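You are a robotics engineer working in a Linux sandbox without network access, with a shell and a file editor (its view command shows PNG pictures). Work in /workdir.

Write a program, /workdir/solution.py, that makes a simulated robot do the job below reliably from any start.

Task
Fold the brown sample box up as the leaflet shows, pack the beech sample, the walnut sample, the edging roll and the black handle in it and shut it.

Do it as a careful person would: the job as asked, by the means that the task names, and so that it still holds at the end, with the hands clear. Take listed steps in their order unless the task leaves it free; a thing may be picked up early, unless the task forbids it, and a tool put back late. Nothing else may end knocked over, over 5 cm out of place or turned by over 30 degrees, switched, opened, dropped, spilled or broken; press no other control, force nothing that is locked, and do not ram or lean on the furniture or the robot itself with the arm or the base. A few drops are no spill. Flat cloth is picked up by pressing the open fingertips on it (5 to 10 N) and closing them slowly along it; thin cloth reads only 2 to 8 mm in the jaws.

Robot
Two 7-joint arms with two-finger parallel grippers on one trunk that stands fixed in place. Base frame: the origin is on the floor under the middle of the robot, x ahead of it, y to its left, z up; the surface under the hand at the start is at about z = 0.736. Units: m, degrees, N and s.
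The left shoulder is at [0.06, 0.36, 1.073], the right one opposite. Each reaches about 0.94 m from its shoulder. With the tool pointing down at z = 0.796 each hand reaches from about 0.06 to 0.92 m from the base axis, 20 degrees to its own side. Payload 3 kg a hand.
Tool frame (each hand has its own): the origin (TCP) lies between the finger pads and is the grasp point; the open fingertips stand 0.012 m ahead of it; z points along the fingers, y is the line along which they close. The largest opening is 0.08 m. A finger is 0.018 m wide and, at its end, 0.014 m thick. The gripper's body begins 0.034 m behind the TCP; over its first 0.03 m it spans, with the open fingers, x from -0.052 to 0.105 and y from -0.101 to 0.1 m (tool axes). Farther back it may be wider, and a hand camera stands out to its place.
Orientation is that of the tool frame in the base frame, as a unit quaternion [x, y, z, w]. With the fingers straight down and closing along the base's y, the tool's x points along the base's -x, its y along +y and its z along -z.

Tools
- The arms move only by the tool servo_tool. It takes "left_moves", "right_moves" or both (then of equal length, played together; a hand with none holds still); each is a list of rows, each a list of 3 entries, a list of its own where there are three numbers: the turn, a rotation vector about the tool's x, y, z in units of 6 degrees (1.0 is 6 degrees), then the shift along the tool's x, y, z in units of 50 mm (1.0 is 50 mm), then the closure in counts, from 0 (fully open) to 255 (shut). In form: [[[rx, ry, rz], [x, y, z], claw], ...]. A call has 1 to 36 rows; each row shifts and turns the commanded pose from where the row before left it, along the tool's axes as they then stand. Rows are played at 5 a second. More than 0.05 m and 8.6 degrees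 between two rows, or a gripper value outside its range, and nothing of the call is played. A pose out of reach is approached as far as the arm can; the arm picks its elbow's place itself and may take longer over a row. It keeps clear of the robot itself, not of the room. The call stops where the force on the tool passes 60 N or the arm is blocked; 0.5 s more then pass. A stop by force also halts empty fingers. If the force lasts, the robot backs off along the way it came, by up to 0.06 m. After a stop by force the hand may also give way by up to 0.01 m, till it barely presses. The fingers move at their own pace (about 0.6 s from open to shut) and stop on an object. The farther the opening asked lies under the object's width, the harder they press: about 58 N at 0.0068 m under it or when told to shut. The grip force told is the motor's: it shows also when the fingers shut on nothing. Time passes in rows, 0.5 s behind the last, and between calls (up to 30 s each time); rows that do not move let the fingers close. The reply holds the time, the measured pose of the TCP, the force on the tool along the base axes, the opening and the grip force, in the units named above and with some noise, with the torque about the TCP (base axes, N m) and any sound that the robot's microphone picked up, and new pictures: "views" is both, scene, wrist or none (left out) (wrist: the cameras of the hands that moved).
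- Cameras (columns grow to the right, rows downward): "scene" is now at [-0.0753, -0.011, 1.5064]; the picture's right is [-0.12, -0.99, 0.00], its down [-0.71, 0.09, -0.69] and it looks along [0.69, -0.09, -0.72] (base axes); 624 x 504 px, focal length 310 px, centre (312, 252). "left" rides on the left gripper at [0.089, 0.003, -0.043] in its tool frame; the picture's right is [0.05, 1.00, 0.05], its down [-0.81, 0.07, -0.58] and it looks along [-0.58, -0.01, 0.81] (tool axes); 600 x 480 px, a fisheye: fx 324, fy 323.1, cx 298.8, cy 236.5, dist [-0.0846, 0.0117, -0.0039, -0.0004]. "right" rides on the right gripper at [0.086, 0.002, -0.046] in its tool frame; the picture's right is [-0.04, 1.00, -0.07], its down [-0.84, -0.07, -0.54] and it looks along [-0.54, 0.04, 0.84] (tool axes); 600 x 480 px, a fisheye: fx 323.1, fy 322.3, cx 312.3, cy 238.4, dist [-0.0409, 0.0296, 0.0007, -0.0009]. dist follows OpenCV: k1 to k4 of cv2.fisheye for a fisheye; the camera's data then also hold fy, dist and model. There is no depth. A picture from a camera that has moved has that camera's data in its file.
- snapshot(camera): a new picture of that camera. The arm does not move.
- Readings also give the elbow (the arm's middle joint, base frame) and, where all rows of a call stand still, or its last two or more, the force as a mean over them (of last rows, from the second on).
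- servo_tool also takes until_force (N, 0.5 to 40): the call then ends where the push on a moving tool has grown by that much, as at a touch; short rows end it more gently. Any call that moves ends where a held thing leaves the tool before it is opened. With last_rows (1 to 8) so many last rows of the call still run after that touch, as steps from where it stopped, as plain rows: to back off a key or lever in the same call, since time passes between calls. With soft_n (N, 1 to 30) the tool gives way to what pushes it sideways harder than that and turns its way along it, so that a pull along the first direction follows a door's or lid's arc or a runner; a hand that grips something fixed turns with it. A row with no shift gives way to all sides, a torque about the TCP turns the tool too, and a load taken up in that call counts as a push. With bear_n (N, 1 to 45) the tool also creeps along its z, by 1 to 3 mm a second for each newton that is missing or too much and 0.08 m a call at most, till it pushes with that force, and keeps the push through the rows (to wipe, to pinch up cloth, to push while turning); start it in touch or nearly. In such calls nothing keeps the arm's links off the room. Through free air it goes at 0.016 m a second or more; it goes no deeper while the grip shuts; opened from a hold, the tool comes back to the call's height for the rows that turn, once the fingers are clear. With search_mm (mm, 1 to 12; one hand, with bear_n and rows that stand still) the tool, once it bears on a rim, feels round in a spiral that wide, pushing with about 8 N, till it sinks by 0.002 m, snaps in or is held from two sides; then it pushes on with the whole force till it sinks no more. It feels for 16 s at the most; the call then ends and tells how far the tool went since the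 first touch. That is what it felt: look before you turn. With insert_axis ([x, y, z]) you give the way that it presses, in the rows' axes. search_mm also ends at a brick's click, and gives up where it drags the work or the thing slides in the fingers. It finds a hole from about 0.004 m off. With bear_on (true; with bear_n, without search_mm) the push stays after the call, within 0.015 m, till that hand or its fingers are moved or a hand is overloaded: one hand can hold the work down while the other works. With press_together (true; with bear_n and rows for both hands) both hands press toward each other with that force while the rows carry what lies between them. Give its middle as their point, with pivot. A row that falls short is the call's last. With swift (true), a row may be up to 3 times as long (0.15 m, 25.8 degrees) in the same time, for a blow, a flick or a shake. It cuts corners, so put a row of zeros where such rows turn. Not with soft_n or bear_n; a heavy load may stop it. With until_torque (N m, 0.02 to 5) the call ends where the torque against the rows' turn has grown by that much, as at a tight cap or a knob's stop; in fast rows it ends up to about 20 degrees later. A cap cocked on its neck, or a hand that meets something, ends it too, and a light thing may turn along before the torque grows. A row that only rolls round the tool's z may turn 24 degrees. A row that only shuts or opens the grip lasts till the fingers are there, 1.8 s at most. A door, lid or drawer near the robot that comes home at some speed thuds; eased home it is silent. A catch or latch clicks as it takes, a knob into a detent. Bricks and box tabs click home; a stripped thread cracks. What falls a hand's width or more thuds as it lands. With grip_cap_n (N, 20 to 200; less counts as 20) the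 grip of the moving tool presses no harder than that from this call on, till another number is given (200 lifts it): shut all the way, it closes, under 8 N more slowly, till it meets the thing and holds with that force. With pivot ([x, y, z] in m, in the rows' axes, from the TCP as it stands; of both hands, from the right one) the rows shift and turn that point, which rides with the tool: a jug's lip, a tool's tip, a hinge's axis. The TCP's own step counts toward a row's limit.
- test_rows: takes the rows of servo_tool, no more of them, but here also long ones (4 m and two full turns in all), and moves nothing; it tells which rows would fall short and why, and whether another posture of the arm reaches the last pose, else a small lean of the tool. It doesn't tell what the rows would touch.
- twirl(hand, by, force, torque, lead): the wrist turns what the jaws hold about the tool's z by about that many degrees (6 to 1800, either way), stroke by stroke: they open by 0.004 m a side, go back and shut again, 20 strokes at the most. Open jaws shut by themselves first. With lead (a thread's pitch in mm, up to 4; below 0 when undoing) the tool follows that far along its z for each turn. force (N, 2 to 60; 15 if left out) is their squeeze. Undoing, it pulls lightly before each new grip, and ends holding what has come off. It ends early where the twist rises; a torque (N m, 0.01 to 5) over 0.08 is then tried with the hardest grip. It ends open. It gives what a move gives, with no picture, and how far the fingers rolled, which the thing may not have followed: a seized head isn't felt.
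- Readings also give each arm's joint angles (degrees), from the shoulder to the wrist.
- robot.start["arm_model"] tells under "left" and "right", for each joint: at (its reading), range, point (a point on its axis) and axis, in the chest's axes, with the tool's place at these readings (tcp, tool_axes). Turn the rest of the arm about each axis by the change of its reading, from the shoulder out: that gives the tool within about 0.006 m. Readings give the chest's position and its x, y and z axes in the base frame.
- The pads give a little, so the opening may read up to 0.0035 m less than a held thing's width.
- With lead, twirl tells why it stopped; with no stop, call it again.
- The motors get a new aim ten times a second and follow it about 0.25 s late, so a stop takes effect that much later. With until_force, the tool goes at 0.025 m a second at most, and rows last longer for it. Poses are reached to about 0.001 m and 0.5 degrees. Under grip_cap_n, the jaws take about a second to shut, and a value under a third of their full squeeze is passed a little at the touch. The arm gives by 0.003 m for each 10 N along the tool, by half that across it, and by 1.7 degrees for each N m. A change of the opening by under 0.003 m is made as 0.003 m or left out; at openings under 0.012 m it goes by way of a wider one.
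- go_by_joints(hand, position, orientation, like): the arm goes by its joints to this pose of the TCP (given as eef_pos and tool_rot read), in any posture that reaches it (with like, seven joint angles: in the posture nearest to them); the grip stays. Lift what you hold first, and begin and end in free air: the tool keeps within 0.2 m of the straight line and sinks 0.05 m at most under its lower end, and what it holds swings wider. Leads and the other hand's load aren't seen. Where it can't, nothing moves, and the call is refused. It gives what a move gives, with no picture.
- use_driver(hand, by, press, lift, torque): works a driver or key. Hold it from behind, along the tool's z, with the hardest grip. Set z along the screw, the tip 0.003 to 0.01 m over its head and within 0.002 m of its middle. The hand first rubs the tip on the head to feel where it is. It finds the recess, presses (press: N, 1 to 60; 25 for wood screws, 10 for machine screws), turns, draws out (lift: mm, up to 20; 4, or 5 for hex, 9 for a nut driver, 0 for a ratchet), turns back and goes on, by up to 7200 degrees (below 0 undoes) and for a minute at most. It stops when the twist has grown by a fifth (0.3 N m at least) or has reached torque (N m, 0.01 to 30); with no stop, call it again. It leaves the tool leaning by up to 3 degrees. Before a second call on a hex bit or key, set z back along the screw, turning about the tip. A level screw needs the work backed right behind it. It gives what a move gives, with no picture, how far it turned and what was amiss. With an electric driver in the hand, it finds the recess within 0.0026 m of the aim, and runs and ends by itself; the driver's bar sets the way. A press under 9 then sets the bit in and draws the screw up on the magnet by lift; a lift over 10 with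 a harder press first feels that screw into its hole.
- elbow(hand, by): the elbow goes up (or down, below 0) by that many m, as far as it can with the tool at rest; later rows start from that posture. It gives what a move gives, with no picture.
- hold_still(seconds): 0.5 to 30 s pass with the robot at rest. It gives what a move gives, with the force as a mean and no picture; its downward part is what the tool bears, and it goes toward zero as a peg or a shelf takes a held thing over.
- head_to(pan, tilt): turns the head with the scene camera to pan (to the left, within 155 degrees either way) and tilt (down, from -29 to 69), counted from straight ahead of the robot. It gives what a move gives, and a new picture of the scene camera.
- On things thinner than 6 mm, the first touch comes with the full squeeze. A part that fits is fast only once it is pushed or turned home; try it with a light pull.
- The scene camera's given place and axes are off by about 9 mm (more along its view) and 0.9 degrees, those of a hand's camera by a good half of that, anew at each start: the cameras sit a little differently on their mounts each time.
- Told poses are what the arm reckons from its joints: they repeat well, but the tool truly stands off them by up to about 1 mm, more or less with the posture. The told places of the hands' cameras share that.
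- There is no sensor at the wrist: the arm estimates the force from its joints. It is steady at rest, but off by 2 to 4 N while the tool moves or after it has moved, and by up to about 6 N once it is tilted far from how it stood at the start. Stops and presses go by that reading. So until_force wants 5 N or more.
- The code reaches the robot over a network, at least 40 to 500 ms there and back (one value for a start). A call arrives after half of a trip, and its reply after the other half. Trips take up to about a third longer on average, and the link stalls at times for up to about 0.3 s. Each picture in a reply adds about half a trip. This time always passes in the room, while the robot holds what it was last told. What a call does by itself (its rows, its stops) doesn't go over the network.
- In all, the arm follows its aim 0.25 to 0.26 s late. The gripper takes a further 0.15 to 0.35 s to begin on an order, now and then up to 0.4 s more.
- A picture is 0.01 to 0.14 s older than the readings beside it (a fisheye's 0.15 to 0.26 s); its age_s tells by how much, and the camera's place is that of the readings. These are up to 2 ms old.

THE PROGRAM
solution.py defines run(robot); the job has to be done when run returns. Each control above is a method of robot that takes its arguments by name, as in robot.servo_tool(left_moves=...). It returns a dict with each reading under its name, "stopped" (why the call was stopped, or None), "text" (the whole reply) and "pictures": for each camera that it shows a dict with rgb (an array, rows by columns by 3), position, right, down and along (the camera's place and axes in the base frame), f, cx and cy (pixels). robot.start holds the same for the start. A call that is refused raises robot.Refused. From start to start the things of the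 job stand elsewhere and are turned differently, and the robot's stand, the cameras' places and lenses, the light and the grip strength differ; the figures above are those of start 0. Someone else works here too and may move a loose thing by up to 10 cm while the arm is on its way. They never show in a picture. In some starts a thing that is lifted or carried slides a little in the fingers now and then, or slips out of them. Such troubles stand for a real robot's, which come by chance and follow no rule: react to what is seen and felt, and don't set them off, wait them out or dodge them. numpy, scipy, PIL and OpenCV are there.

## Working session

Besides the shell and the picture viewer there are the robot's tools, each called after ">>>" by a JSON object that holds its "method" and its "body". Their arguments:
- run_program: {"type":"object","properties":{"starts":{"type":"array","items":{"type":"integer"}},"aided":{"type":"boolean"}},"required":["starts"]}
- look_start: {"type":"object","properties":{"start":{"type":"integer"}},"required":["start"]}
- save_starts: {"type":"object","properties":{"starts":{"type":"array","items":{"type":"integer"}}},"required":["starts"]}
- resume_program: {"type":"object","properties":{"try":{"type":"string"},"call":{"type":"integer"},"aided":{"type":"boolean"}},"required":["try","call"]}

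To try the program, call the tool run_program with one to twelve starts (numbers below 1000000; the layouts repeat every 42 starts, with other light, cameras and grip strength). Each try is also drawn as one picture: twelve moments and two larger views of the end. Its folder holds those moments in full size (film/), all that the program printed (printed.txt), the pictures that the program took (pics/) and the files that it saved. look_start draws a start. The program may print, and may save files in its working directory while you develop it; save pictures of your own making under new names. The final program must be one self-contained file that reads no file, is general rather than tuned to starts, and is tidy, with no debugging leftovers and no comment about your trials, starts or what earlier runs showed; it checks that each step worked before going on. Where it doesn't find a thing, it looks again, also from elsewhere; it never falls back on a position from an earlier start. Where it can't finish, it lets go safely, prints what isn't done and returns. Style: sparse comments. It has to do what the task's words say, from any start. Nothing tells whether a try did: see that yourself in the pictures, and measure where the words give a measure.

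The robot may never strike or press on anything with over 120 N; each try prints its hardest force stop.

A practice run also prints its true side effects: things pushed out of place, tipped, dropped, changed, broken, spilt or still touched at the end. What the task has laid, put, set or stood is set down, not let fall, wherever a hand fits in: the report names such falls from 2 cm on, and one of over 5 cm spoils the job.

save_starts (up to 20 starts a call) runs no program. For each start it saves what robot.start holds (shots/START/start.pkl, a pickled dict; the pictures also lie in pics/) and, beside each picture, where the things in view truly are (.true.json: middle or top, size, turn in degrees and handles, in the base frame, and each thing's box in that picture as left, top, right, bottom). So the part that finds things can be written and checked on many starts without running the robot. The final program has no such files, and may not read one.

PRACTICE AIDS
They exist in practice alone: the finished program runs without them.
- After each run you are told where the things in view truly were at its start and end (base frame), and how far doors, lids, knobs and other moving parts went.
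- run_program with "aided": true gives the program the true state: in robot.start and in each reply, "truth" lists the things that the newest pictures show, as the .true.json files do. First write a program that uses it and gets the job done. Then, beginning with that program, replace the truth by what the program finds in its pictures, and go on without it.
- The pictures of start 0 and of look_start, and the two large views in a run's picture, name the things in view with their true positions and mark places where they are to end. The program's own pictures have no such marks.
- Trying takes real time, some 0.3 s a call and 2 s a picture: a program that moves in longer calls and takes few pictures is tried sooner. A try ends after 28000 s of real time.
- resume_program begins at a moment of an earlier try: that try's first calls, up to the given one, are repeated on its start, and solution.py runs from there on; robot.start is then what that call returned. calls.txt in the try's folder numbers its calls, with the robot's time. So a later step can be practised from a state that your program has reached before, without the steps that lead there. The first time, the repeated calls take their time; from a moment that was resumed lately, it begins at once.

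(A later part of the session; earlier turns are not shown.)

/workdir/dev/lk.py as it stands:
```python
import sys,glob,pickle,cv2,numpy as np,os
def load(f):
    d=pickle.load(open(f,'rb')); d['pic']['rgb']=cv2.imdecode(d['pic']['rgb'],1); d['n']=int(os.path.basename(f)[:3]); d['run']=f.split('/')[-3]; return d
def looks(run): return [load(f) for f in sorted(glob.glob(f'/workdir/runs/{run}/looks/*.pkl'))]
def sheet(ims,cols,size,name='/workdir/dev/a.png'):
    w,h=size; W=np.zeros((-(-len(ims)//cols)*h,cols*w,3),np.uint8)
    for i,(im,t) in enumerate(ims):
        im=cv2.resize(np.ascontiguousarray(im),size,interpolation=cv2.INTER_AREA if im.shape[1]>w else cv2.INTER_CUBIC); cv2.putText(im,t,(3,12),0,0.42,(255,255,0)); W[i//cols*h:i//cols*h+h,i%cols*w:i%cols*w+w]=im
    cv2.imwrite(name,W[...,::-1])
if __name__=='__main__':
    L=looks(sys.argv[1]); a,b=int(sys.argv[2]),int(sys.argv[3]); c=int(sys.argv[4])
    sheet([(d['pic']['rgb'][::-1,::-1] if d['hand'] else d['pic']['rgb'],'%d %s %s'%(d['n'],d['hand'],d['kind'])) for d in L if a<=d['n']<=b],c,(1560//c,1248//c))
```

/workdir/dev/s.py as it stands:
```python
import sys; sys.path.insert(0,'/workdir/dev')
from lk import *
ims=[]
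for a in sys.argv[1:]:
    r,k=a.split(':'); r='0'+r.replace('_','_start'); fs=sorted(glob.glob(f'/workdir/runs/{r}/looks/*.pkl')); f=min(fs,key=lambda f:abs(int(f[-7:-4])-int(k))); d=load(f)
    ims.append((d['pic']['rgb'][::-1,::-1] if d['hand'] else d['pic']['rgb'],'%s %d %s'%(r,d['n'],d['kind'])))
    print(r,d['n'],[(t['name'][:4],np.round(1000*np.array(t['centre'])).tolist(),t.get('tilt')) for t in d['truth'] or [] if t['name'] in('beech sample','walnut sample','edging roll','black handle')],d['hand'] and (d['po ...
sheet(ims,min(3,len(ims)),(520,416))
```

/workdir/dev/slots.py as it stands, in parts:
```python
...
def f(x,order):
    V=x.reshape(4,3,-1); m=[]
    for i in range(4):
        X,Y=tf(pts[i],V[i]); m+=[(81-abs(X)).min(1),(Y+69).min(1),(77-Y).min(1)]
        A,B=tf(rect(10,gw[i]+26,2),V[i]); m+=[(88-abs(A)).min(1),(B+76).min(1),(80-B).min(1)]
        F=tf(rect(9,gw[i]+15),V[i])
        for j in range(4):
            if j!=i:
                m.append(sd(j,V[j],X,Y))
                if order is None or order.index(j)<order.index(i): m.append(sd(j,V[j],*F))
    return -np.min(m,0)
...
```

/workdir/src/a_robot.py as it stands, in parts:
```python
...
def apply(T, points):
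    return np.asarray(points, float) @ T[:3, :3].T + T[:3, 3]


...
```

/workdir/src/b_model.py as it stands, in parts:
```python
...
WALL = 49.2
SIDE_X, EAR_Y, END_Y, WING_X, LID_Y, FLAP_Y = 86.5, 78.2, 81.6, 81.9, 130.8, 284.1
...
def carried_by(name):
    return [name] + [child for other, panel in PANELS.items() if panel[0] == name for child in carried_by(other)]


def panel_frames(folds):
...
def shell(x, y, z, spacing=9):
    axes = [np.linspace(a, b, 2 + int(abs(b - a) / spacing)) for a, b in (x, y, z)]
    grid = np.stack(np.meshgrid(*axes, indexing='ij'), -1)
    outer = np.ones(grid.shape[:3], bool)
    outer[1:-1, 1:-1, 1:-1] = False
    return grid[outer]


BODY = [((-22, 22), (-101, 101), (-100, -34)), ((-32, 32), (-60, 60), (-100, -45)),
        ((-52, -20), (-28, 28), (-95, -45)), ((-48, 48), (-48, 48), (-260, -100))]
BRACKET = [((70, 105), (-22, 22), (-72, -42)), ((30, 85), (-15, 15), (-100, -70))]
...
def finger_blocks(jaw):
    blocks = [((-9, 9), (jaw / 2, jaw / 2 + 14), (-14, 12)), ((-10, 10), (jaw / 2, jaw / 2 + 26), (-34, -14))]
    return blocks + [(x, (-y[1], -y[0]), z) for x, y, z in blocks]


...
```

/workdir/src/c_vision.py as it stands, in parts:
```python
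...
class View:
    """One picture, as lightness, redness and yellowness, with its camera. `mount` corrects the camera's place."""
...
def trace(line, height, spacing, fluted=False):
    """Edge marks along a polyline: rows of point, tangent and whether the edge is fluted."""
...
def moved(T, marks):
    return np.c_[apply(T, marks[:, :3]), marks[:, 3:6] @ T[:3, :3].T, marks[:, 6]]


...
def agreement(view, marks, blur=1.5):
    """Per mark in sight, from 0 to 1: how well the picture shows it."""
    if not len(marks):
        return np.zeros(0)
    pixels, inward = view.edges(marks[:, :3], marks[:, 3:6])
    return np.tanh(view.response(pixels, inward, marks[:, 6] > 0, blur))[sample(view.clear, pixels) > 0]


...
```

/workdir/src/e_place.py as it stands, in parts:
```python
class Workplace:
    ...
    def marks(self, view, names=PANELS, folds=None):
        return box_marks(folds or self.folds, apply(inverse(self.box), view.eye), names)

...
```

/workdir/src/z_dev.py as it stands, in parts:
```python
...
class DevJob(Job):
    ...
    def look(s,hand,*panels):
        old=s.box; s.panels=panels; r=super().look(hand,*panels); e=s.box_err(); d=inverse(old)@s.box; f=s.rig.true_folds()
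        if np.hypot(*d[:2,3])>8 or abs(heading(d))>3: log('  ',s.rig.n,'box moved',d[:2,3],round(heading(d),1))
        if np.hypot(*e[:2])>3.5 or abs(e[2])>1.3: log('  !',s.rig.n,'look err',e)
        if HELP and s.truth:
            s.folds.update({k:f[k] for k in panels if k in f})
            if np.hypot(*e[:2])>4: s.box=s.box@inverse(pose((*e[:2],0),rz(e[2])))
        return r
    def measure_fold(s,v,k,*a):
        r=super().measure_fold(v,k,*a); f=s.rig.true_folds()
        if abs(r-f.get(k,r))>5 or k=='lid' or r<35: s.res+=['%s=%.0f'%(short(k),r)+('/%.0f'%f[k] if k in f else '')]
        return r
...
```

```bash
cd /workdir && cat src/c_vision.py src/d_items.py
```

```text
COLOUR_NOISE = np.array([0.1, 0.035, 0.045])
OVEREXPOSED = np.log([200, 230])


class View:
    """One picture, as lightness, redness and yellowness, with its camera. `mount` corrects the camera's place."""

    tone = (1, 0, 0)

    def __init__(self, picture, mount=np.eye(4), hidden=()):
        self.lens = picture
        axes = np.column_stack([picture[key] for key in ('right', 'down', 'along')])
        self.told = pose(1000 * np.array(picture['position']), Rotation.from_matrix(axes).as_matrix())
        self.mount = mount
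        rgb = picture['rgb'].astype(np.float32)
        self.colour = np.log(rgb + 12) @ np.float32([(0.45, 0.5, 0.05), (1, -1, 0), (0, 1, -1)]).T
        self.clear = cv2.erode((cv2.blur(rgb.max(2), (3, 3)) > 5).astype(np.uint8), np.ones((9, 9)), borderValue=0)
        for points in hidden:
            ahead = points[apply(inverse(self.frame), points)[:, 2] > 5]
            if len(ahead) > 2:
                cv2.fillConvexPoly(self.clear, cv2.convexHull(self.project(ahead).astype(np.int32)), 0)

    @property
    def frame(self):
        return self.told @ self.mount

    @property
    def eye(self):
        return self.frame[:3, 3]

    @cached_property
    def contours(self):
        return Contours(self)

    def toned(self, contrast):
        """The same view, with what differs from its ground by `contrast` looking light."""
        view, weights = copy(self), contrast / COLOUR_NOISE
        view.tone = 0.08 * weights / COLOUR_NOISE / (np.linalg.norm(weights) + 1e-6)
        return view

    def colour_at(self, points):
        return np.median(sample(self.colour, self.project(points)), axis=0)

    def project(self, points):
        lens, local = self.lens, apply(inverse(self.frame), points)
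        if lens.get('model') == 'fisheye':
            radius = np.hypot(local[..., 0], local[..., 1]) + 1e-9
            angle = np.minimum(np.arctan2(radius, local[..., 2]), 1.4)
            scale = angle * np.polyval([*lens['dist'][::-1], 1], angle * angle) / radius
        else:
            scale = 1 / np.maximum(local[..., 2], 1)
        return local[..., :2] * scale[..., None] * (lens['f'], lens.get('fy', lens['f'])) + (lens['cx'], lens['cy'])

    def edges(self, points, tangents):
        """Pixels of edge points, and unit vectors toward the face that lies on the tangents' left."""
        pixels = self.project(points)
        along = self.project(points + tangents) - pixels
        return pixels, along[..., ::-1] * (1, -1) / (np.linalg.norm(along, axis=-1, keepdims=True) + 1e-9)

    @lru_cache(maxsize=6)
    def edge_map(self, blur):
        grey = self.colour @ np.float32(self.tone)
        dy, dx = np.gradient(smooth(grey, 0.9))
        xx, xy, yy = (smooth(moment, 1.8) for moment in (dx * dx, dx * dy, dy * dy))
        dots = np.sqrt(np.maximum(xx + yy - np.hypot(xx - yy, 2 * xy), 0) / 2)
        dots = (smooth(dots, blur) - smooth(dots, 6 + 2 * blur)) * np.hypot(blur, 3)
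        dy, dx = np.gradient(smooth(grey, blur) * np.hypot(blur, 1))
        return np.dstack([dx, dy, dots, self.clear]).astype(np.float32)

    def response(self, pixels, inward, fluted, blur):
        """How well the picture shows a light face's edge there, or the dotted cut of corrugated card."""
        found = sample(self.edge_map(blur), pixels)
        step = found[..., 0] * inward[..., 0] + found[..., 1] * inward[..., 1]
        across = np.abs(found[..., 0] * inward[..., 1] - found[..., 1] * inward[..., 0])
        return np.maximum(np.where(fluted, found[..., 2], step - across / 2), 0) * found[..., 3] / 0.07


class Contours(View):
    """A view that responds to any sharp edge, whatever lies on its two sides."""

    def __init__(self, view):
        vars(self).update(vars(view))
        dy, dx = np.gradient(smooth(self.colour, 1.2), axis=(0, 1))
        grain = np.median(np.hypot(dx, dy)[self.clear > 0][::9], axis=0) + 0.02 * COLOUR_NOISE
        doubled = (((dx + 1j * dy) / grain) ** 2).sum(2)
        strength = np.sqrt(np.abs(doubled))
        ridge = np.maximum(strength - smooth(strength, 2.5), 0) ** 2
        doubled *= self.clear * ridge / (ridge + 1.5) / (strength ** 2 + 1e-6)
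        self.field = np.dstack([doubled.real, doubled.imag]).astype(np.float32)

    @lru_cache(maxsize=6)
    def edge_map(self, blur):
        return smooth(self.field, blur) * np.float32(np.hypot(blur, 2))

    def response(self, pixels, inward, fluted, blur):
        found, doubled = sample(self.edge_map(blur), pixels), (inward[..., 0] + 1j * inward[..., 1]) ** 2
        return np.maximum(found[..., 0] * doubled.real + found[..., 1] * doubled.imag - 0.1, 0)


class Plan(View):
    """Views merged into one picture of the bench from straight above."""

    def __init__(self, views, level):
        self.level = level
        grid = np.stack(np.meshgrid(np.arange(260, 1080, 2), np.arange(600, -640, -2), [level + 16]), -1)[:, :, 0]
        total, weights = 0, 1e-6
        for view in views:
            pixels = view.project(grid)
            weight = sample(view.clear, pixels) * (300 / np.linalg.norm(grid - view.eye, axis=2)) ** 4
            total, weights = total + sample(view.colour, pixels) * weight[..., None], weights + weight
        self.colour = (total / weights[..., None]).astype(np.float32)
        self.clear = cv2.erode((weights > 0.03).astype(np.uint8), np.ones((9, 9)))

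    def project(self, points):
        return (points[..., :2] - (260, 600)) / (2, -2)


def smooth(image, sigma):
    return cv2.GaussianBlur(image, (0, 0), sigma)


def sample(image, pixels):
    flat = np.clip(pixels, -9, 9999).astype(np.float32).reshape(-1, 2)
    grid = np.pad(flat, ((0, -len(flat) % 1024), (0, 0))).reshape(-1, 1024, 2)
    found = cv2.remap(image, grid, None, cv2.INTER_LINEAR)
    return found.reshape(-1, *image.shape[2:])[:len(flat)].reshape(*pixels.shape[:-1], *image.shape[2:])


def trace(line, height, spacing, fluted=False):
    """Edge marks along a polyline: rows of point, tangent and whether the edge is fluted."""
    marks = []
    for a, b in zip(np.array(line[:-1], float), np.array(line[1:], float)):
        length = np.linalg.norm(b - a)
        count = int(length / spacing + 0.3)
        marks += [(*(a + (b - a) * (k + 0.5) / count), height, *(b - a) / length, 0, fluted) for k in range(count)]
    return np.array(marks, float).reshape(-1, 7)


def moved(T, marks):
    return np.c_[apply(T, marks[:, :3]), marks[:, 3:6] @ T[:3, :3].T, marks[:, 6]]


def ring(x0, x1, y0, y1):
    return [(x0, y0), (x1, y0), (x1, y1), (x0, y1), (x0, y0)]


def cut_edges(name):
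    """A panel's free edges, anticlockwise."""
    outline = PANELS[name][3]
    if name in ('front', 'back'):
        return [outline[:2], outline[2:]]
    if name == 'inner':
        return [outline[::-1]]
    if name == 'flap':
        return [outline]
    if name == 'base':
        return [ring(29.5, 66, -76.1, -71.7)[::-1], ring(-66, -29.5, -76.1, -71.7)[::-1]]
    if name[0] == 'side':
        return [outline[1:3][::name[1]]]
    if name[0] == 'ear':
        return [outline[1:][::-name[1] * name[2]]]
    return [outline[::name[1]]] if name[0] == 'wing' else []


def box_marks(folds, eye, names=PANELS, spacing=6):
    """The edges that the box shows to a camera at `eye`, in the box's frame."""
    frames, marks = panel_frames(folds), [np.zeros((0, 7))]
    for name in names:
        T = frames[name]
        inside_seen = apply(inverse(T), eye)[2] > CARD
        if T[2, 2] > (0.7 if isinstance(name, tuple) else 0.3) and inside_seen:
            marks += [moved(T, trace(line, CARD, spacing)) for line in cut_edges(name)]
        elif isinstance(name, tuple):
            cut = moved(T, trace(cut_edges(name)[0], CARD / 2, spacing, True))
            outward, sight = np.cross(cut[:, 3:6], T[:3, 2]), eye - cut[:, :3]
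            facing = np.sum(outward * sight, 1) > 0.5 * np.linalg.norm(sight, axis=1)
            marks.append(cut[facing & (np.abs(cut[:, 3:6] @ T[:3, 1]) > 0.8)])
        elif name == 'top' and T[2, 2] < -0.7:
            marks.append(moved(T, trace(ring(-84, 84, -138.6, -129.3)[::-1], 0, spacing)))
        elif name == 'front' and apply(inverse(T), eye)[2] < -60:
            marks.append(moved(T, trace([(-88.3, -128), (-88.3, -80.5), (88.3, -80.5), (88.3, -128)], 0, spacing)))
        elif name == 'lid' and T[2, 2] < -0.95:
            marks.append(moved(T, trace(ring(-83.4, 83.4, LID_Y - 1.5, FLAP_Y + 1.5)[::-1], 0, spacing)))
    marks = np.concatenate(marks)
    for name, (_, _, _, outline) in PANELS.items():
        ends, start = apply(inverse(frames[name]), marks[:, :3]), apply(inverse(frames[name]), eye)
        behind = (ends[:, 2] - CARD / 2) * np.sign(start[2]) < -1.2
        hits = start + (ends - start) * (CARD / 2 - start[2]) / (ends[:, 2:] - start[2] + 1e-9)
        within = (hits[:, :2] > np.min(outline, 0) - 3) & (hits[:, :2] < np.max(outline, 0) + 3)
        marks = marks[~(behind & within.all(1))]
    return marks


def agreement(view, marks, blur=1.5):
    """Per mark in sight, from 0 to 1: how well the picture shows it."""
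    if not len(marks):
        return np.zeros(0)
    pixels, inward = view.edges(marks[:, :3], marks[:, 3:6])
    return np.tanh(view.response(pixels, inward, marks[:, 6] > 0, blur))[sample(view.clear, pixels) > 0]


def shifted(T, x, y, yaw):
    return pose(T[:3, 3] + (x, y, 0), rz(yaw) @ T[:3, :3])


def sweep(view, marks, T, reach, step, yaws, blur, count=1):
    """Tries the marks at a grid of places round T and gives the best few."""
    offsets = np.arange(-reach, reach + step / 2, step)
    grid = np.stack(np.meshgrid(offsets, offsets, [0], indexing='ij'), -1)
    scores = []
    for yaw, strip in product(yaws, np.array_split(grid, 1 + len(grid) // 30)):
        placed = moved(shifted(T, 0, 0, yaw), marks)
        pixels, inward = view.edges(strip + placed[:, :3], placed[:, 3:6])
        scores.append(np.tanh(view.response(pixels, inward, placed[:, 6] > 0, blur)).mean(-1))
    scores = np.concatenate(scores).reshape(-1, len(grid), len(grid))
    peaks = np.argwhere(scores == maximum_filter(scores, 3))
    peaks = sorted(peaks, key=lambda peak: -scores[tuple(peak)])[:count]
    return [shifted(T, offsets[i], offsets[j], yaws[k]) for k, i, j in peaks]


def snap_to_edges(view, marks, reach):
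    """Looks for each mark's edge within `reach` pixels; gives the function that measures the misfit."""
    pixels, inward = view.edges(marks[:, :3], marks[:, 3:6])
    offsets = np.arange(-reach, reach + 0.1, 0.25)
    probes = pixels[:, None] + offsets[:, None] * inward[:, None]
    along = (inward[:, ::-1] * (1, -1))[:, None]
    profiles = np.mean([view.response(probes + k * along, inward[:, None], marks[:, 6:] > 0, 1.0)
                        for k in (-3, 0, 3)], axis=0)
    best = profiles.argmax(1)
    weights = np.tanh(profiles.max(1)) ** 2 * (best > 0) * (best < len(offsets) - 1) * sample(view.clear, pixels)
    targets = probes[np.arange(len(best)), best]
    return lambda points: weights * np.sum((view.project(points) - targets) * inward, axis=1)


def fit(views, marks, T, reaches=(6, 3)):
    for reach in reaches:
        misfits = [snap_to_edges(view, moved(T, marks), reach) for view in views]

        def residuals(change):
            points = apply(shifted(T, *change), marks[:, :3])
            return np.concatenate([misfit(points) for misfit in misfits] + [0.1 * change])

        T = shifted(T, *least_squares(residuals, np.zeros(3), loss='cauchy', f_scale=reach / 3).x)
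    return T


def locate(view, marks, T, reach, step, yaws, blur, trust=0.0):
    """The best fit of the marks near T, and its score. With `trust`, a fit counts less the further it lies."""
    if len(marks) < 10:
        return T, 0.0
    results = []
    for guess in [T] + sweep(view, marks[::1 + len(marks) // 100], T, reach, step, yaws, blur, 4):
        swing = (yaws[1] - yaws[0]) * np.linspace(-0.7, 0.7, 5)
        guess = fit([view], marks, sweep(view, marks, guess, step, step / 3, swing, max(1.5, blur / 2))[0], (4, 2))
        results.append((guess, agreement(view, moved(guess, marks)), np.linalg.norm(guess[:3, 3] - T[:3, 3])))
    T, seen, _ = max(results, key=lambda result: result[1].sum() * (1 - trust * result[2]))
    return T, seen.sum() / max(len(seen), 25)


def calibrate(views, blank):
    """Fits each hand camera's mount and the flat blank's place. `views` holds a list of views per hand."""
    useful = [view for view in sum(views.values(), []) if len(agreement(view, moved(blank, FLAT_MARKS))) > 70]
    roughs = [locate(view, FLAT_MARKS, blank, 25, 5, (-2, 0, 2), 4.0)[0] for view in useful]
    misfits = [snap_to_edges(view, moved(rough, FLAT_MARKS), 10) for view, rough in zip(useful, roughs)]

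    def residuals(x):
        for own, mount in zip(views.values(), x[3:].reshape(-1, 6)):
            for view in own:
                view.mount = pose(mount[:3], turn(mount[3:] / 8))
        points = apply(shifted(blank, *x[:3]), FLAT_MARKS[:, :3])
        return np.concatenate([misfit(points) for misfit in misfits] + [0.1 * x[3:]])

    x = np.zeros(3 + 6 * len(views))
    for reach in (6, 3, 2):
        x = least_squares(residuals, x, loss='soft_l1', f_scale=reach / 4).x
        residuals(x)
        placed = moved(shifted(blank, *x[:3]), FLAT_MARKS)
        misfits = [snap_to_edges(view, placed, reach) for view in useful]
    return shifted(blank, *x[:3]), np.percentile([agreement(view, placed).mean() for view in useful], 15)


STAND_FACE = pose(R=ry(27) @ np.array([[0, 0, -1], [-1, 0, 0], [0, 1, 0]]))
STAND_MARKS = moved(STAND_FACE, trace(ring(-210, 210, 0, 297), 0, 12))
FLAT_MARKS = box_marks(dict.fromkeys(PANELS, 0.0), 1000 * UP)


# Each item's usual size, and its colour less that of the card.
ITEMS = {'beech sample': ((60, 45, 18), (0.38, 0.14, -0.04)), 'walnut sample': ((60, 45, 18), (-0.22, 0.14, -0.04)),
         'edging roll': ((48, 48, 19.5), (0.55, -0.15, -0.24)), 'black handle': ((80, 20, 12), (-0.6, -0.15, -0.24))}
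SURVEY_SPOTS = [((700, -40), 195), ((700, -250), 180), ((520, -260), 180), ((520, -80), 180)]


def item_marks(name, size, eye=None):
    """The edges of an item's top, and of its foot on the sides that face the eye."""
    length, width, height = size
    if name == 'edging roll':
        rim = circle(np.zeros(3), length / 2, 24)[:, :2]
        lines = [rim, 0.46 * rim[::-2]]
    elif name == 'black handle':
        outline = mirrored([(40, -10), (40, -2), (37, -2), (37, 10), (26, 10), (26, -2)])
        lines = [np.array(outline + outline[:1]) * (length / 80, 1)]
    else:
        lines = [ring(-length / 2, length / 2, -width / 2, width / 2)]
    marks = np.concatenate([trace(line, height, 5) for line in lines])
    if eye is None or name == 'edging roll':
        return marks
    facing = np.sum(np.cross(marks[:, 3:6], UP) * (eye - marks[:, :3]), axis=1) > 0.15 * eye[2]
    return np.r_[marks, marks[facing] * (1, 1, 0, 1, 1, 1, 1)]


def circle(place, radius, count=36):
    return place + radius * np.column_stack([*cs(np.linspace(0, 360, count + 1)), np.zeros(count + 1)])


def item_colours(view, name, frame):
    marks = item_marks(name, ITEMS[name][0])
    within = marks[:, :3] + (3.5 if name == 'black handle' else 7) * np.cross(UP, marks[:, 3:6])
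    return view.colour_at(apply(frame, within)), view.colour_at(circle(frame[:3, 3], 50))


def fit_item(view, name, frame, card, reach=6, swing=7.5):
    """The item's best fit within `reach` and `swing` of a frame, and a score for its edges and its colour."""
    usual, colour = np.array(ITEMS[name][0]), card + ITEMS[name][1]
    yaws = [0] if name == 'edging roll' else np.arange(-swing, swing + 1, 7.5)
    contours, results = view.contours, []
    for start in [frame, frame @ pose((0, -6, 0), rz(180))][:2 if name == 'black handle' else 1]:
        marks = item_marks(name, usual, apply(inverse(start), view.eye))
        for guess, scale in product(sweep(contours, marks, start, reach, 2.5, yaws, 3.0, 2), (0.94, 0.98, 1.02, 1.06)):
            size = usual * (scale, scale, 1)
            marks = item_marks(name, size, apply(inverse(guess), view.eye))
            T = sweep(contours, marks, guess, 3, 1, (-5, -2.5, 0, 2.5, 5), 2.0)[0]
            seen = agreement(contours, moved(T, marks), 2.0)
            results.append((Block(T, size), seen.sum() / max(len(seen), 0.75 * len(marks))))
    item, score = max(results, key=lambda result: result[1])
    own, ground = item_colours(view, name, item.frame)
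    ground_is_card = np.linalg.norm((ground - card)[1:]) < 0.04
    tint = np.interp(own[0], OVEREXPOSED, (0.09, 0.2))
    own[0] += card[0] - ground[0] - (0.1 if ground_is_card else 0.3)
    unlike = np.linalg.norm((own - colour) / (0.5 if name == 'black handle' else 0.2, tint, tint))
    return item, score - 0.2 * max(0, unlike - 1.3)


def edges_run_on(view, name, item):
    """How far the edges go on past the item's ends, as those of a longer thing would."""
    marks = item_marks(name, item.size, apply(inverse(item.frame), view.eye))
    ends = [item.frame @ pose((s * item.size[0], 0, 0)) for s in (1, -1)]
    return max(agreement(view.contours, moved(T, marks), 2.0).sum() for T in ends) / len(marks)


def in_sight(view, place):
    return sample(view.clear, view.project(circle(place, 45))).all() and np.linalg.norm(place - view.eye) < 480


def search_item(views, plan, name, card, bench, allowed):
    """The item's best fit anywhere on the bench where `allowed` says it can be, and its score."""
    usual, colour = ITEMS[name]
    middle = pose((670, -100, plan.level))
    yaws = np.arange(0, {'edging roll': 1, 'black handle': 360}.get(name, 180), 12)
    ground, results = cv2.blur(plan.colour, (5, 5)), [(None, 0.0)]
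    for T in sweep(plan.toned(card + colour - bench), item_marks(name, usual)[::2], middle, 430, 5, yaws, 1.5, 60):
        if len(results) >= 10 and max(score for _, score in results) > 0.5:
            break
        place = T[:3, 3]
        nearest = sorted((view for view in views if in_sight(view, place)),
                         key=lambda view: np.linalg.norm(view.eye - place))[:2]
        round_it = sample(ground, plan.project(circle(place, 55)))
        plain = np.linalg.norm((round_it[:, None] - (bench, card))[..., 1:], axis=2).min(1) < 0.06
        if nearest and plain.mean() > 0.35 and allowed(place):
            items, scores = zip(*(fit_item(view, name, T, card) for view in nearest))
            apart = np.linalg.norm(items[0].place - items[-1].place)
            doubt = 0.01 * max(0, apart - 5) + max(0, edges_run_on(nearest[0], name, items[0]) - 0.15)
            results.append((items[0], np.mean(scores) - doubt - 0.3 * max(0, 0.7 - plain.mean())))
    return max(results, key=lambda result: result[1])
```

```bash
cd /workdir && cat dev/v14.py | head -30; cat > dev/v15.py <<'E'
import sys,glob; sys.path[:0]=['/workdir','/workdir/dev']
exec(''.join(open(f).read() for f in sorted(glob.glob('/workdir/src/[a-y]_*.py'))))
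from lk import *
np.set_printoptions(precision=2,suppress=True,linewidth=220)
def mkview(d):
    hidden=[]
    for n,(P,g) in d['poses'].items():
        blocks=finger_blocks(g)+([] if n==d['hand'] else BODY+BRACKET)
        hidden+=[apply(P,shell(*np.add(b,(-4,4)),spacing=30)) for b in blocks]
    return View(d['pic'],d['mount'],hidden)
class W(Job):
    def __init__(s,d): s.box=d['box']; s.folds=dict(d['folds']); s.v=mkview(d)
    def view(s,h=None): return s.v
if __name__=='__main__':
  for r in sorted(glob.glob('/workdir/runs/0[5-9]*')):
    fs=sorted(glob.glob(r+'/looks/*.pkl'))
    if not fs: continue
    d=load(fs[-1])
    if 'shut' not in d['stage'] or d['folds']['lid']!=90 or 'poses' not in d: continue
    w=W(d)
    try: v=w.look(None)
    except Failed: print(r,'failed'); continue
    t=d['T']; tr=t.get('brown sample box lid',{}).get('now',0)+t.get('brown sample box back wall',{}).get('now',0)
    edge=trace([(-80,FLAP_Y+1.5),(80,FLAP_Y+1.5)],0,6)
    sides=np.r_[trace([(-83.4,220),(-83.4,FLAP_Y)],0,4),trace([(83.4,FLAP_Y),(83.4,220)],0,4)]
    A=range(66,94,2)
    s2=[agreement(v.contours,moved(w.box@panel_frames({**w.folds,'lid':a})['lid'],sides)).mean() for a in A]
    rim=np.r_[trace([(-SIDE_X,-70),(-SIDE_X,0)],WALL+1.5,4,True),trace([(SIDE_X,-70),(SIDE_X,0)],WALL+1.5,4,True)]
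    print(r[14:],'%.0f'%tr,np.array(s2))
E
python3 dev/v15.py | tail -32
```

```text
import sys; sys.path.insert(0,'/workdir/dev')
from v4 import *
r=sys.argv[1]; n=sys.argv[2]
L,B,V,plan,card=prep(r); T=[d for d in L if d['stage']=='finding the things'][-1]['T']
st=stand_block(*ST[int(r[9:])%42],B[2,3]); sp=shell((450,800),(-300,150),(0,1)); bench=plan.colour_at(sp[np.any(np.abs(apply(inverse(B),sp)[:,:2]-(0,70))>(140,260),axis=1)])
n=[k for k in ITEMS if n in k][0]
t=true_item(T[n],B[2,3]); print(t.place,heading(t.frame),t.size, 'card',card,'bench',bench)
usual,colour=ITEMS[n]
middle = pose((670, -100, plan.level))
yaws = np.arange(0, {'edging roll': 1, 'black handle': 360}.get(n, 180), 12)
ground=cv2.blur(plan.colour,(5,5))
for k,Tc in enumerate(sweep(plan.toned(card + colour - bench), item_marks(n, usual)[::2], middle, 430, 5, yaws, 1.5, 60)):
    place=Tc[:3,3]
    nearest = sorted((view for view in V if in_sight(view, place)), key=lambda view: np.linalg.norm(view.eye - place))[:2]
    round_it = sample(ground, plan.project(circle(place, 55)))
    plain = np.linalg.norm((round_it[:, None] - (bench, card))[..., 1:], axis=2).min(1) < 0.06
    d=np.linalg.norm(place[:2]-t.place[:2])
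    if k<14 or d<25:
        fs=[f0(v,n,Tc,card) for v in nearest]
        print(k,place[:2].round(),round(heading(Tc)),'d',round(d),'plain %.2f'%plain.mean(),'allowed',st.distance([place+8*UP])>4,[(b.place[:2].round(),round(heading(b.frame)),round(s,2)) for b,s in fs], [round(e0(nearest[0],n,fs[0][0]),2)] if fs else '')
im=np.exp(plan.colour@np.linalg.inv(np.float32([(0.45, 0.5, 0.05), (1, -1, 0), (0, 1, -1)]).T))-12
Image.fromarray(np.clip(im,0,255).astype(np.uint8)).resize((820,1240)).crop((0,300,820,1100)).save('/workdir/dev/a.png')Traceback (most recent call last):
  File "/workdir/dev/v15.py", line 20, in <module>
    w=W(d)
  File "/workdir/dev/v15.py", line 12, in __init__
    def __init__(s,d): s.box=d['box']; s.folds=dict(d['folds']); s.v=mkview(d)
                                                                     ~~~~~~^^^
  File "/workdir/dev/v15.py", line 10, in mkview
    return View(d['pic'],d['mount'],hidden)
                         ~^^^^^^^^^
KeyError: 'mount'
```

```bash
cd /workdir && python3 dev/s.py 79_155:605 79_157:684 79_178:603
```

```text
079_start155 605 [('waln', [559.0, 42.0, 760.0], 0), ('blac', [491.0, 34.0, 758.0], 90)] (array([564., -41., 890.]), 80)
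079_start157 684 [('beec', [525.0, 102.0, 743.0], 0), ('waln', [563.0, 40.0, 743.0], 0), ('edgi', [593.0, 96.0, 744.0], 0), ('blac', [504.0, 39.0, 740.0], 90)] (array([564., -41., 872.]), 79)
079_start178 603 [('waln', [566.0, 42.0, 754.0], 0), ('blac', [495.0, 37.0, 752.0], 90)] (array([568., -40., 885.]), 80)
```

View /workdir/dev/a.png

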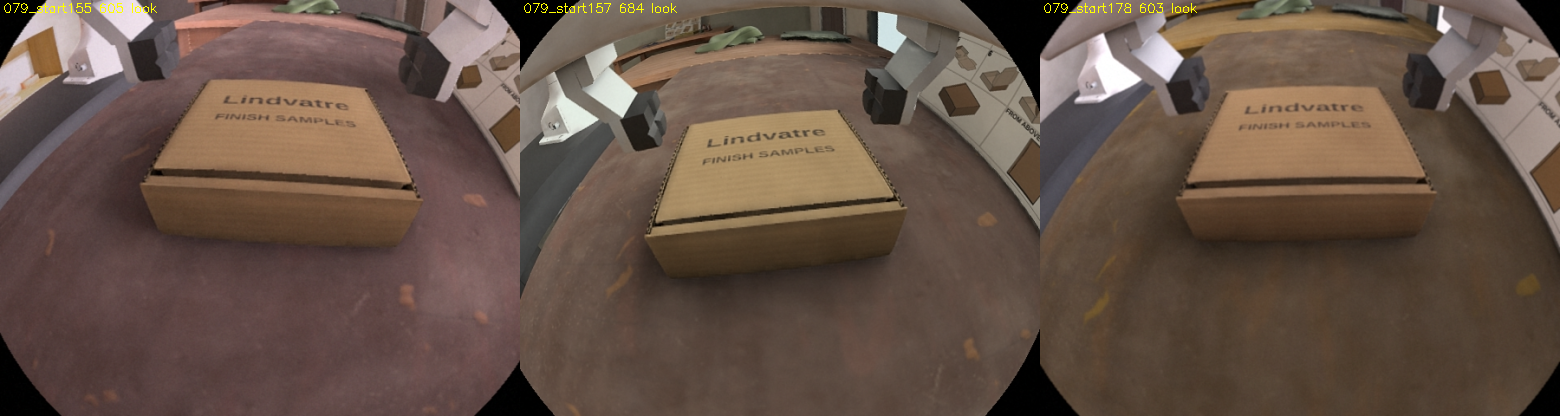

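```bash
cd /workdir && sed -i "s/or 'poses' not in d/or 'mount' not in d/" dev/v15.py && python3 dev/v15.py | tail -34
```

```text
066_start115 180 [ nan  nan  nan 0.   0.04 0.01 0.   0.01 0.05 0.01 0.05 0.39 0.78 0.24]
066_start116 180 [ nan  nan  nan  nan  nan 0.05 0.   0.02 0.01 0.   0.08 0.35 0.64 0.24]
066_start119 181 [ nan  nan  nan 0.   0.1  0.   0.   0.   0.   0.03 0.02 0.1  0.5  0.61]
066_start120 180 [ nan  nan  nan  nan  nan 0.   0.06 0.07 0.04 0.01 0.26 0.77 0.73 0.45]
066_start91 179 [ nan  nan  nan  nan  nan 0.03 0.04 0.02 0.01 0.01 0.02 0.41 0.79 0.09]
066_start95 179 [ nan  nan  nan  nan  nan  nan 0.   0.01 0.01 0.02 0.08 0.16 0.75 0.16]
067_start118 179 [ nan  nan  nan  nan  nan 0.   0.   0.   0.   0.   0.21 0.4  0.76 0.18]
067_start121 180 [ nan  nan  nan  nan  nan 0.   0.02 0.04 0.01 0.   0.15 0.28 0.77 0.15]
067_start122 180 [ nan  nan  nan  nan 0.   0.   0.09 0.   0.02 0.   0.08 0.36 0.81 0.24]
067_start135 180 [ nan  nan  nan  nan  nan  nan 0.24 0.08 0.04 0.09 0.11 0.34 0.69 0.35]
067_start144 179 [ nan  nan  nan  nan  nan  nan 0.   0.01 0.   0.   0.05 0.19 0.7  0.15]
067_start147 179 [ nan 0.09 0.   0.   0.   0.02 0.07 0.02 0.   0.01 0.16 0.63 0.54 0.02]
067_start149 179 [ nan  nan  nan  nan  nan  nan 0.   0.   0.01 0.   0.07 0.27 0.81 0.2 ]
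072_start123 180 [ nan  nan  nan  nan  nan 0.   0.01 0.   0.02 0.05 0.24 0.43 0.77 0.2 ]
078_start125 179 [ nan  nan  nan  nan  nan 0.   0.12 0.06 0.12 0.01 0.02 0.14 0.7  0.02]
078_start127 180 [ nan  nan 0.   0.   0.02 0.09 0.02 0.03 0.01 0.03 0.21 0.34 0.79 0.24]
078_start131 179 [ nan  nan  nan  nan  nan  nan 0.05 0.   0.01 0.02 0.02 0.44 0.81 0.11]
078_start132 179 [ nan  nan 0.   0.   0.   0.01 0.02 0.02 0.   0.01 0.1  0.3  0.77 0.22]
078_start133 179 [ nan  nan  nan  nan  nan 0.   0.   0.01 0.   0.01 0.17 0.54 0.63 0.08]
078_start136 179 [ nan  nan  nan  nan  nan 0.   0.02 0.01 0.01 0.   0.01 0.32 0.7  0.14]
078_start137 178 [ nan  nan  nan  nan  nan 0.   0.02 0.   0.05 0.02 0.   0.26 0.71 0.07]
078_start138 178 [ nan  nan  nan  nan  nan 0.   0.01 0.   0.01 0.01 0.17 0.83 0.63 0.07]
078_start142 179 [ nan  nan  nan  nan  nan  nan 0.   0.02 0.   0.01 0.14 0.42 0.75 0.15]
078_start145 180 [ nan  nan  nan  nan 0.11 0.   0.08 0.03 0.01 0.   0.08 0.74 0.64 0.24]
079_start151 179 [ nan  nan  nan  nan  nan 0.   0.03 0.04 0.01 0.   0.04 0.33 0.76 0.18]
079_start153 168 [ nan  nan  nan  nan  nan  nan 0.43 0.   0.   0.   0.06 0.14 0.1  0.01]
079_start154 179 [ nan  nan  nan  nan  nan  nan 0.   0.   0.   0.   0.07 0.51 0.73 0.12]
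079_start155 179 [ nan  nan  nan  nan 0.   0.   0.01 0.05 0.03 0.03 0.16 0.67 0.59 0.01]
079_start156 180 [ nan  nan  nan  nan  nan 0.01 0.02 0.03 0.01 0.01 0.16 0.35 0.76 0.45]
079_start157 180 [ nan  nan  nan  nan  nan  nan 0.06 0.04 0.05 0.02 0.24 0.47 0.72 0.38]
079_start158 179 [ nan  nan  nan  nan  nan 0.01 0.   0.   0.01 0.01 0.15 0.58 0.67 0.11]
079_start178 179 [ nan  nan  nan  nan  nan 0.   0.1  0.01 0.01 0.01 0.   0.26 0.83 0.18]
079_start180 180 [ nan  nan  nan  nan  nan 0.   0.   0.02 0.03 0.01 0.32 0.58 0.71 0.42]
079_start184 179 [ nan  nan  nan  nan  nan 0.   0.   0.   0.01 0.   0.01 0.47 0.8  0.17]/workdir/dev/v15.py:27: RuntimeWarning: Mean of empty slice.
  s2=[agreement(v.contours,moved(w.box@panel_frames({**w.folds,'lid':a})['lid'],sides)).mean() for a in A]
numpy/_core/_methods.py:144: RuntimeWarning: invalid value encountered in scalar divide
  ret = ret.dtype.type(ret / rcount)
```

```bash
cd /workdir && sed -e 's/81-abs(X)/77-abs(X)/' -e '/^for order in/,$d' dev/slots.py > dev/slots2.py && cat >> dev/slots2.py <<'E'
x0=np.array([(-16,40,274),(10,-28,285),(51,22,207),(-53,-20,282)],float); x0[:,2]=np.radians(x0[:,2])
print(f(x0.reshape(12,1),None),f(x0.reshape(12,1),[0,1,2,3]))
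for order in (None,[0,1,2,3],[2,0,1,3],[3,2,0,1]):
  for seed in range(5):
    r=de(f,[(-60,60),(-55,60),(0,3.1416)]*4,args=(order,),vectorized=True,updating='deferred',seed=seed,popsize=25,maxiter=700,tol=1e-4,polish=False,recombination=0.9,strategy='currenttobest1bin',mutation=(0.4,0.8))
    v=r.x.reshape(4,3); v[:,2]=np.degrees(v[:,2])+180; print(order,round(-r.fun,1),round(-f(np.c_[v[:,:2],np.radians(v[:,2])].reshape(12,1),None)[0],1),np.round(v).astype(int).tolist())
for order in (None,[0,1,2,3]):
    r=de(f,[(a-d,a+d) for a,d in zip(x0.ravel(),[14,14,0.5]*4)],args=(order,),vectorized=True,updating='deferred',seed=1,popsize=25,maxiter=700,tol=1e-4,polish=False,recombination=0.9,strategy='currenttobest1bin',mutation=(0.4,0.8))
    v=r.x.reshape(4,3); v[:,2]=np.degrees(v[:,2]); print('local',order,round(-r.fun,1),np.round(v).astype(int).tolist())
E
python3 dev/slots2.py
python3 - <<'E'
import pickle,glob,numpy as np
out={}
for r in sorted(glob.glob('runs/06[3-9]*')+glob.glob('runs/07*')):
    fs=sorted(glob.glob(f'{r}/looks/*.pkl'))
    if len(fs)<3: continue
    d=pickle.load(open(fs[-2],'rb'))
    if 'handle' not in d['stage']: continue
    T=d['T']; b=T['brown sample box']; a=np.radians(b['yaw']); c,s=np.cos(a),np.sin(a)
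    for k in ('beech sample','walnut sample','edging roll','black handle'):
        p=1000*(np.array(T[k]['centre'])-b['centre']); out.setdefault(k,[]).append((c*p[0]+s*p[1],-s*p[0]+c*p[1],p[2],(T[k]['yaw']-b['yaw']+45)%180-45,*1000*np.array(T[k]['size'])))
np.set_printoptions(precision=1,suppress=True)
for k,v in out.items(): v=np.array(v); print(k,len(v),v.mean(0),v.std(0),v.min(0),v.max(0),sep='\n  ')
E
```

```text
[0.59056432] [0.59056432]
None 1.8 1.8 [[36, -35, 269], [-36, 35, 311], [35, 41, 237], [-32, -27, 221]]
None 3.0 3.0 [[-34, -24, 262], [-3, 42, 270], [32, -40, 295], [55, 31, 270]]
None 2.9 2.9 [[-34, -24, 259], [-5, 42, 270], [32, -40, 290], [53, 29, 263]]
None 0.4 0.4 [[-25, -31, 253], [40, -14, 301], [21, 47, 270], [-49, 31, 253]]
None 2.9 2.9 [[35, 41, 270], [28, -32, 272], [-33, 48, 271], [-53, -22, 263]]
[0, 1, 2, 3] 5.4 -6.9 [[-1, -31, 273], [-10, 39, 273], [46, 22, 207], [-52, -19, 275]]
[0, 1, 2, 3] 3.1 -12.6 [[-34, -30, 258], [-35, 42, 270], [18, 26, 206], [32, -24, 225]]
[0, 1, 2, 3] 4.2 1.6 [[-33, -30, 264], [-33, 38, 264], [33, -38, 299], [32, 30, 229]]
[0, 1, 2, 3] 4.0 -9.8 [[-34, 34, 246], [33, -26, 218], [-36, -33, 307], [30, 32, 223]]
[0, 1, 2, 3] 4.6 -8.9 [[-35, -25, 298], [33, -23, 208], [-30, 47, 279], [29, 34, 218]]
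[2, 0, 1, 3] 4.5 -9.5 [[35, 33, 301], [-33, 28, 212], [33, -39, 297], [-27, -26, 217]]
[2, 0, 1, 3] 3.8 -8.3 [[-33, -26, 217], [33, 26, 215], [33, -40, 243], [-29, 35, 215]]
[2, 0, 1, 3] 4.2 -11.8 [[-29, -33, 270], [-33, 38, 263], [47, -23, 213], [32, 30, 228]]
[2, 0, 1, 3] 3.5 -10.0 [[2, 36, 287], [-34, -22, 287], [27, -40, 279], [55, 31, 270]]
[2, 0, 1, 3] 3.5 -10.2 [[-36, 29, 301], [34, -22, 330], [-32, -39, 270], [29, 36, 325]]
[3, 2, 0, 1] 3.3 -11.7 [[4, -25, 329], [37, 25, 239], [-29, 48, 261], [-55, -23, 270]]
[3, 2, 0, 1] 2.5 -10.6 [[36, -15, 338], [-35, 36, 249], [26, 49, 261], [-30, -30, 327]]
[3, 2, 0, 1] 4.3 -10.5 [[-41, -21, 360], [-16, 39, 269], [21, -39, 261], [54, 30, 270]]
[3, 2, 0, 1] 4.1 -7.4 [[-33, -33, 270], [35, -23, 236], [-43, 29, 219], [30, 40, 360]]
[3, 2, 0, 1] 1.9 -0.1 [[-35, 17, 287], [38, -14, 239], [-24, -41, 261], [29, 46, 342]]
local None 3.1 [[-17, 39, 278], [5, -32, 275], [48, 21, 189], [-54, -22, 275]]
local [0, 1, 2, 3] 5.4 [[-10, 39, 273], [-1, -31, 272], [46, 22, 207], [-52, -19, 275]]
beech sample
  37
  [-16.   39.7  10.7   4.1  44.9  59.9  18.5]
  [1.2 0.9 0.5 0.7 1.8 2.4 0.8]
  [-18.1  38.2  10.    3.   42.   56.   17. ]
  [-11.9  41.7  11.    5.   49.   65.   19. ]
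walnut sample
  37
  [ 10.5 -28.4  10.7  15.1  44.9  59.9  18.5]
  [1.2 0.8 0.5 0.7 1.8 2.4 0.8]
  [  7.9 -30.   10.   14.   42.   56.   17. ]
  [ 13.4 -27.1  11.   16.   49.   65.   19. ]
edging roll
  37
  [51.7 22.  11.1 44.5 48.6 48.6 18.9]
  [ 1.1  0.8  0.6 54.7  2.1  2.1  0.9]
  [ 50.   20.9  10.  -42.   45.   45.   18. ]
  [ 54.4  24.7  12.  131.   52.   52.   21. ]
black handle
  37
  [-54.6 -20.6   7.6  88.8  12.1  80.7  20.3]
  [5.1 1.5 0.5 8.1 0.7 3.5 0.9]
  [-59.4 -22.7   7.   82.   11.   75.   18. ]
  [-45.9 -16.9   8.  116.   13.   87.   22. ]
```

```bash
cd /workdir && cat runs/079_start178/log.txt | head -14; ls runs/079_start178/looks | head -40 | tr '\n' ' '; cat > dev/v16.py <<'E'
import sys; sys.path.insert(0,'/workdir/dev')
from v15 import *
for r in sys.argv[1:]:
    for d in looks(r):
        if d['kind']=='stand_up' and 'sides' in d['stage']:
            w=W(d); name=('side',1 if d['hand']=='left' else -1); S=[];N=[]
            for a in range(0,125,2):
                seen=agreement(w.v,moved(w.box,w.marks(w.v,[name],{**w.folds,name:a}))); S.append(seen.sum()/(len(seen)+4)); N.append(len(seen))
            S=np.array(S); print(r,d['n'],d['T']['brown sample box '+('right' if name[1]>0 else 'left')+' side']['now'],2*S.argmax(),S.max().round(2),S[:5],N[0])
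E
python3 dev/v16.py 079_start178 079_start157 079_start180 079_start151 079_start153 079_start154 079_start155 079_start156 079_start158 079_start184
```

```text
0 ing the things c43 t74 z -0.8 [ 0.  -0.8 -0.1]
1 making room c67 t135
2 ding the sides c99 t199
  FAILED 149 a panel does not stand up
3 ding the sides c193 t394 side+=64/0 side+=64/0 side+=0/0
4 lding the ears c216 t439
5 lding the ears c238 t482
6 lding the ears c261 t526
7 lding the ears c283 t570
8 the front wall c342 t668 lock 24 top=90.2 ff32.1
9  the lid wings c383 t744
10  the lid wings c412 t802
11 g the lid flap c454 t880
12  the back wall c475 t924
004.pkl 008.pkl 011.pkl 015.pkl 025.pkl 029.pkl 032.pkl 035.pkl 038.pkl 041.pkl 047.pkl 050.pkl 064.pkl 070.pkl 072.pkl 076.pkl 096.pkl 104.pkl 115.pkl 118.pkl 141.pkl 149.pkl 162.pkl 164.pkl 168.pkl 175.pkl 190.pkl 198.pkl 215.pkl 220.pkl 237.pkl 243.pkl 260.pkl 265.pkl 282.pkl 288.pkl 298.pkl 306.pkl 338.pkl 346.pkl 079_start178 96 91.4 92 0.72 [0. 0. 0. 0. 0.] 21
079_start178 141 0.0 64 0.11 [0. 0. 0. 0. 0.] 25
079_start178 149 0.0 64 0.12 [0. 0. 0. 0. 0.] 25
079_start178 175 0.0 0 0.81 [0.81 0.71 0.51 0.27 0.1 ] 26
079_start178 190 90.4 88 0.83 [0.02 0.02 0.02 0.01 0.01] 25
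079_start157 168 0.4 0 0.48 [0.48 0.32 0.16 0.04 0.  ] 21
079_start157 183 0.4 0 0.58 [0.58 0.43 0.24 0.07 0.01] 21
079_start157 227 89.2 88 0.84 [0.06 0.06 0.05 0.04 0.04] 21
079_start157 270 89.3 88 0.8 [0.01 0.01 0.02 0.01 0.01] 22
079_start180 119 0.0 0 0.82 [0.82 0.8  0.71 0.48 0.2 ] 21
079_start180 134 91.1 90 0.71 [0. 0. 0. 0. 0.] 22
079_start180 178 91.4 90 0.78 [0. 0. 0. 0. 0.] 22
079_start151 98 91.1 90 0.73 [0.   0.01 0.   0.   0.  ] 20
079_start151 142 89.9 88 0.8 [0.01 0.01 0.   0.   0.  ] 26
079_start153 97 88.8 88 0.7 [0.   0.   0.01 0.01 0.01] 21
079_start153 139 91.2 90 0.82 [0.01 0.02 0.02 0.02 0.01] 23
079_start154 120 90.2 90 0.8 [0.02 0.01 0.01 0.02 0.02] 20
079_start154 164 90.2 88 0.82 [0.01 0.01 0.01 0.02 0.01] 23
079_start155 119 90.2 90 0.77 [0. 0. 0. 0. 0.] 25
079_start155 162 89.4 88 0.79 [0.03 0.02 0.02 0.03 0.02] 21
079_start156 74 91.5 90 0.79 [0.01 0.01 0.01 0.02 0.02] 24
079_start156 117 91.2 88 0.75 [0. 0. 0. 0. 0.] 21
079_start158 96 91.0 88 0.62 [0.01 0.   0.01 0.   0.  ] 22
079_start158 138 89.2 88 0.82 [0.01 0.01 0.01 0.01 0.01] 21
079_start184 93 91.7 90 0.71 [0.01 0.01 0.   0.   0.  ] 22
079_start184 137 90.7 88 0.81 [0.01 0.01 0.01 0.01 0.01] 22
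```

```bash
cd /workdir && cat > dev/v16.py <<'E'
import sys; sys.path.insert(0,'/workdir/dev')
from v15 import *
from multiprocessing import Pool
def one(r):
    out=[]
    for f in sorted(glob.glob(r+'/looks/*.pkl')):
        d=load(f)
        if d['kind']=='stand_up':
            s=1 if d['hand']=='left' else -1
            names=[('side',s) if 'sides' in d['stage'] else ('wing',s) if 'wing' in d['stage'] else 'flap']; w=W(d); w.measure_fold(w.v,names[0])
        elif d['kind']=='look' and d['panels']:
            names=d['panels']; w=W(d); w.look(None,*names)
        else: continue
        for name in names:
            seen=agreement(w.v,moved(w.box,w.marks(w.v,[name] if name[0]=='side' else carried_by(name))))
            out.append((str(name)+d['kind'],round(float(seen.sum()/(len(seen)+4)),2),r[14:],d['n'],w.folds[name]))
    return out
if __name__=='__main__':
    R=sum(Pool(4).map(one,sorted(glob.glob('/workdir/runs/06[67]*')+glob.glob('/workdir/runs/07[89]*'))),[])
    for k in sorted({x[0] for x in R}):
        v=sorted(x[1:] for x in R if x[0]==k); print(k,len(v),np.median([x[0] for x in v]),v[:3])
E
nproc; python3 dev/v16.py
```

```text
2
('ear', -1, -1)look 38 0.49 [(0.35, '079_start180', 204, 88), (0.36, '079_start158', 163, 90), (0.37, '067_start149', 155, 90)]
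('ear', -1, 1)look 38 0.65 [(0.56, '066_start119', 240, 88), (0.56, '079_start184', 208, 88), (0.58, '079_start158', 208, 90)]
('ear', 1, -1)look 38 0.49 [(0.29, '067_start118', 284, 90), (0.3, '066_start103', 231, 88), (0.34, '078_start138', 252, 88)]
('ear', 1, 1)look 38 0.63 [(0.54, '066_start103', 186, 90), (0.54, '079_start180', 226, 88), (0.56, '067_start118', 239, 90)]
('side', -1)look 76 0.81 [(0.66, '079_start158', 208, 84), (0.67, '067_start149', 201, 84), (0.69, '079_start180', 249, 84)]
('side', -1)stand_up 41 0.76 [(0.48, '079_start157', 168, 0), (0.58, '079_start157', 183, 0), (0.62, '079_start158', 96, 88)]
('side', 1)look 76 0.82 [(0.64, '066_start103', 186, 84), (0.71, '067_start118', 239, 84), (0.73, '066_start103', 231, 84)]
('side', 1)stand_up 41 0.8 [(0.11, '079_start178', 141, 64), (0.12, '079_start178', 149, 64), (0.73, '078_start133', 114, 88)]
('wing', -1)stand_up 36 0.72 [(0.58, '079_start180', 370, 88), (0.62, '079_start158', 328, 90), (0.63, '067_start149', 311, 90)]
('wing', 1)stand_up 36 0.71 [(0.6, '066_start103', 393, 90), (0.62, '067_start118', 401, 88), (0.66, '079_start156', 336, 88)]
backlook 37 0.59 [(0.32, '079_start184', 427, 36), (0.33, '066_start106', 415, 42), (0.35, '079_start158', 422, 38)]
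flapstand_up 36 0.76 [(0.55, '078_start133', 376, 54), (0.56, '079_start154', 423, 54), (0.63, '079_start158', 399, 54)]
```

```bash
cd /workdir && python3 - <<'E'
import sys; sys.path.insert(0,'dev')
from ed import *
print(open('dev/ed.py').read())
E
```

```text
def sub(f,a,b,n=1):
    f='/workdir/src/'+f+'.py' if '/' not in f else f
    s=open(f).read(); assert s.count(a)>=1,(f,a); open(f,'w').write(s.replace(a,b) if n==0 else s.replace(a,b,n))
def between(f,a,b,new):
    f='/workdir/src/'+f+'.py' if '/' not in f else f
    s=open(f).read(); i=s.index(a); j=s.index(b,i+1) if b else len(s); open(f,'w').write(s[:i]+new+s[j:])
```

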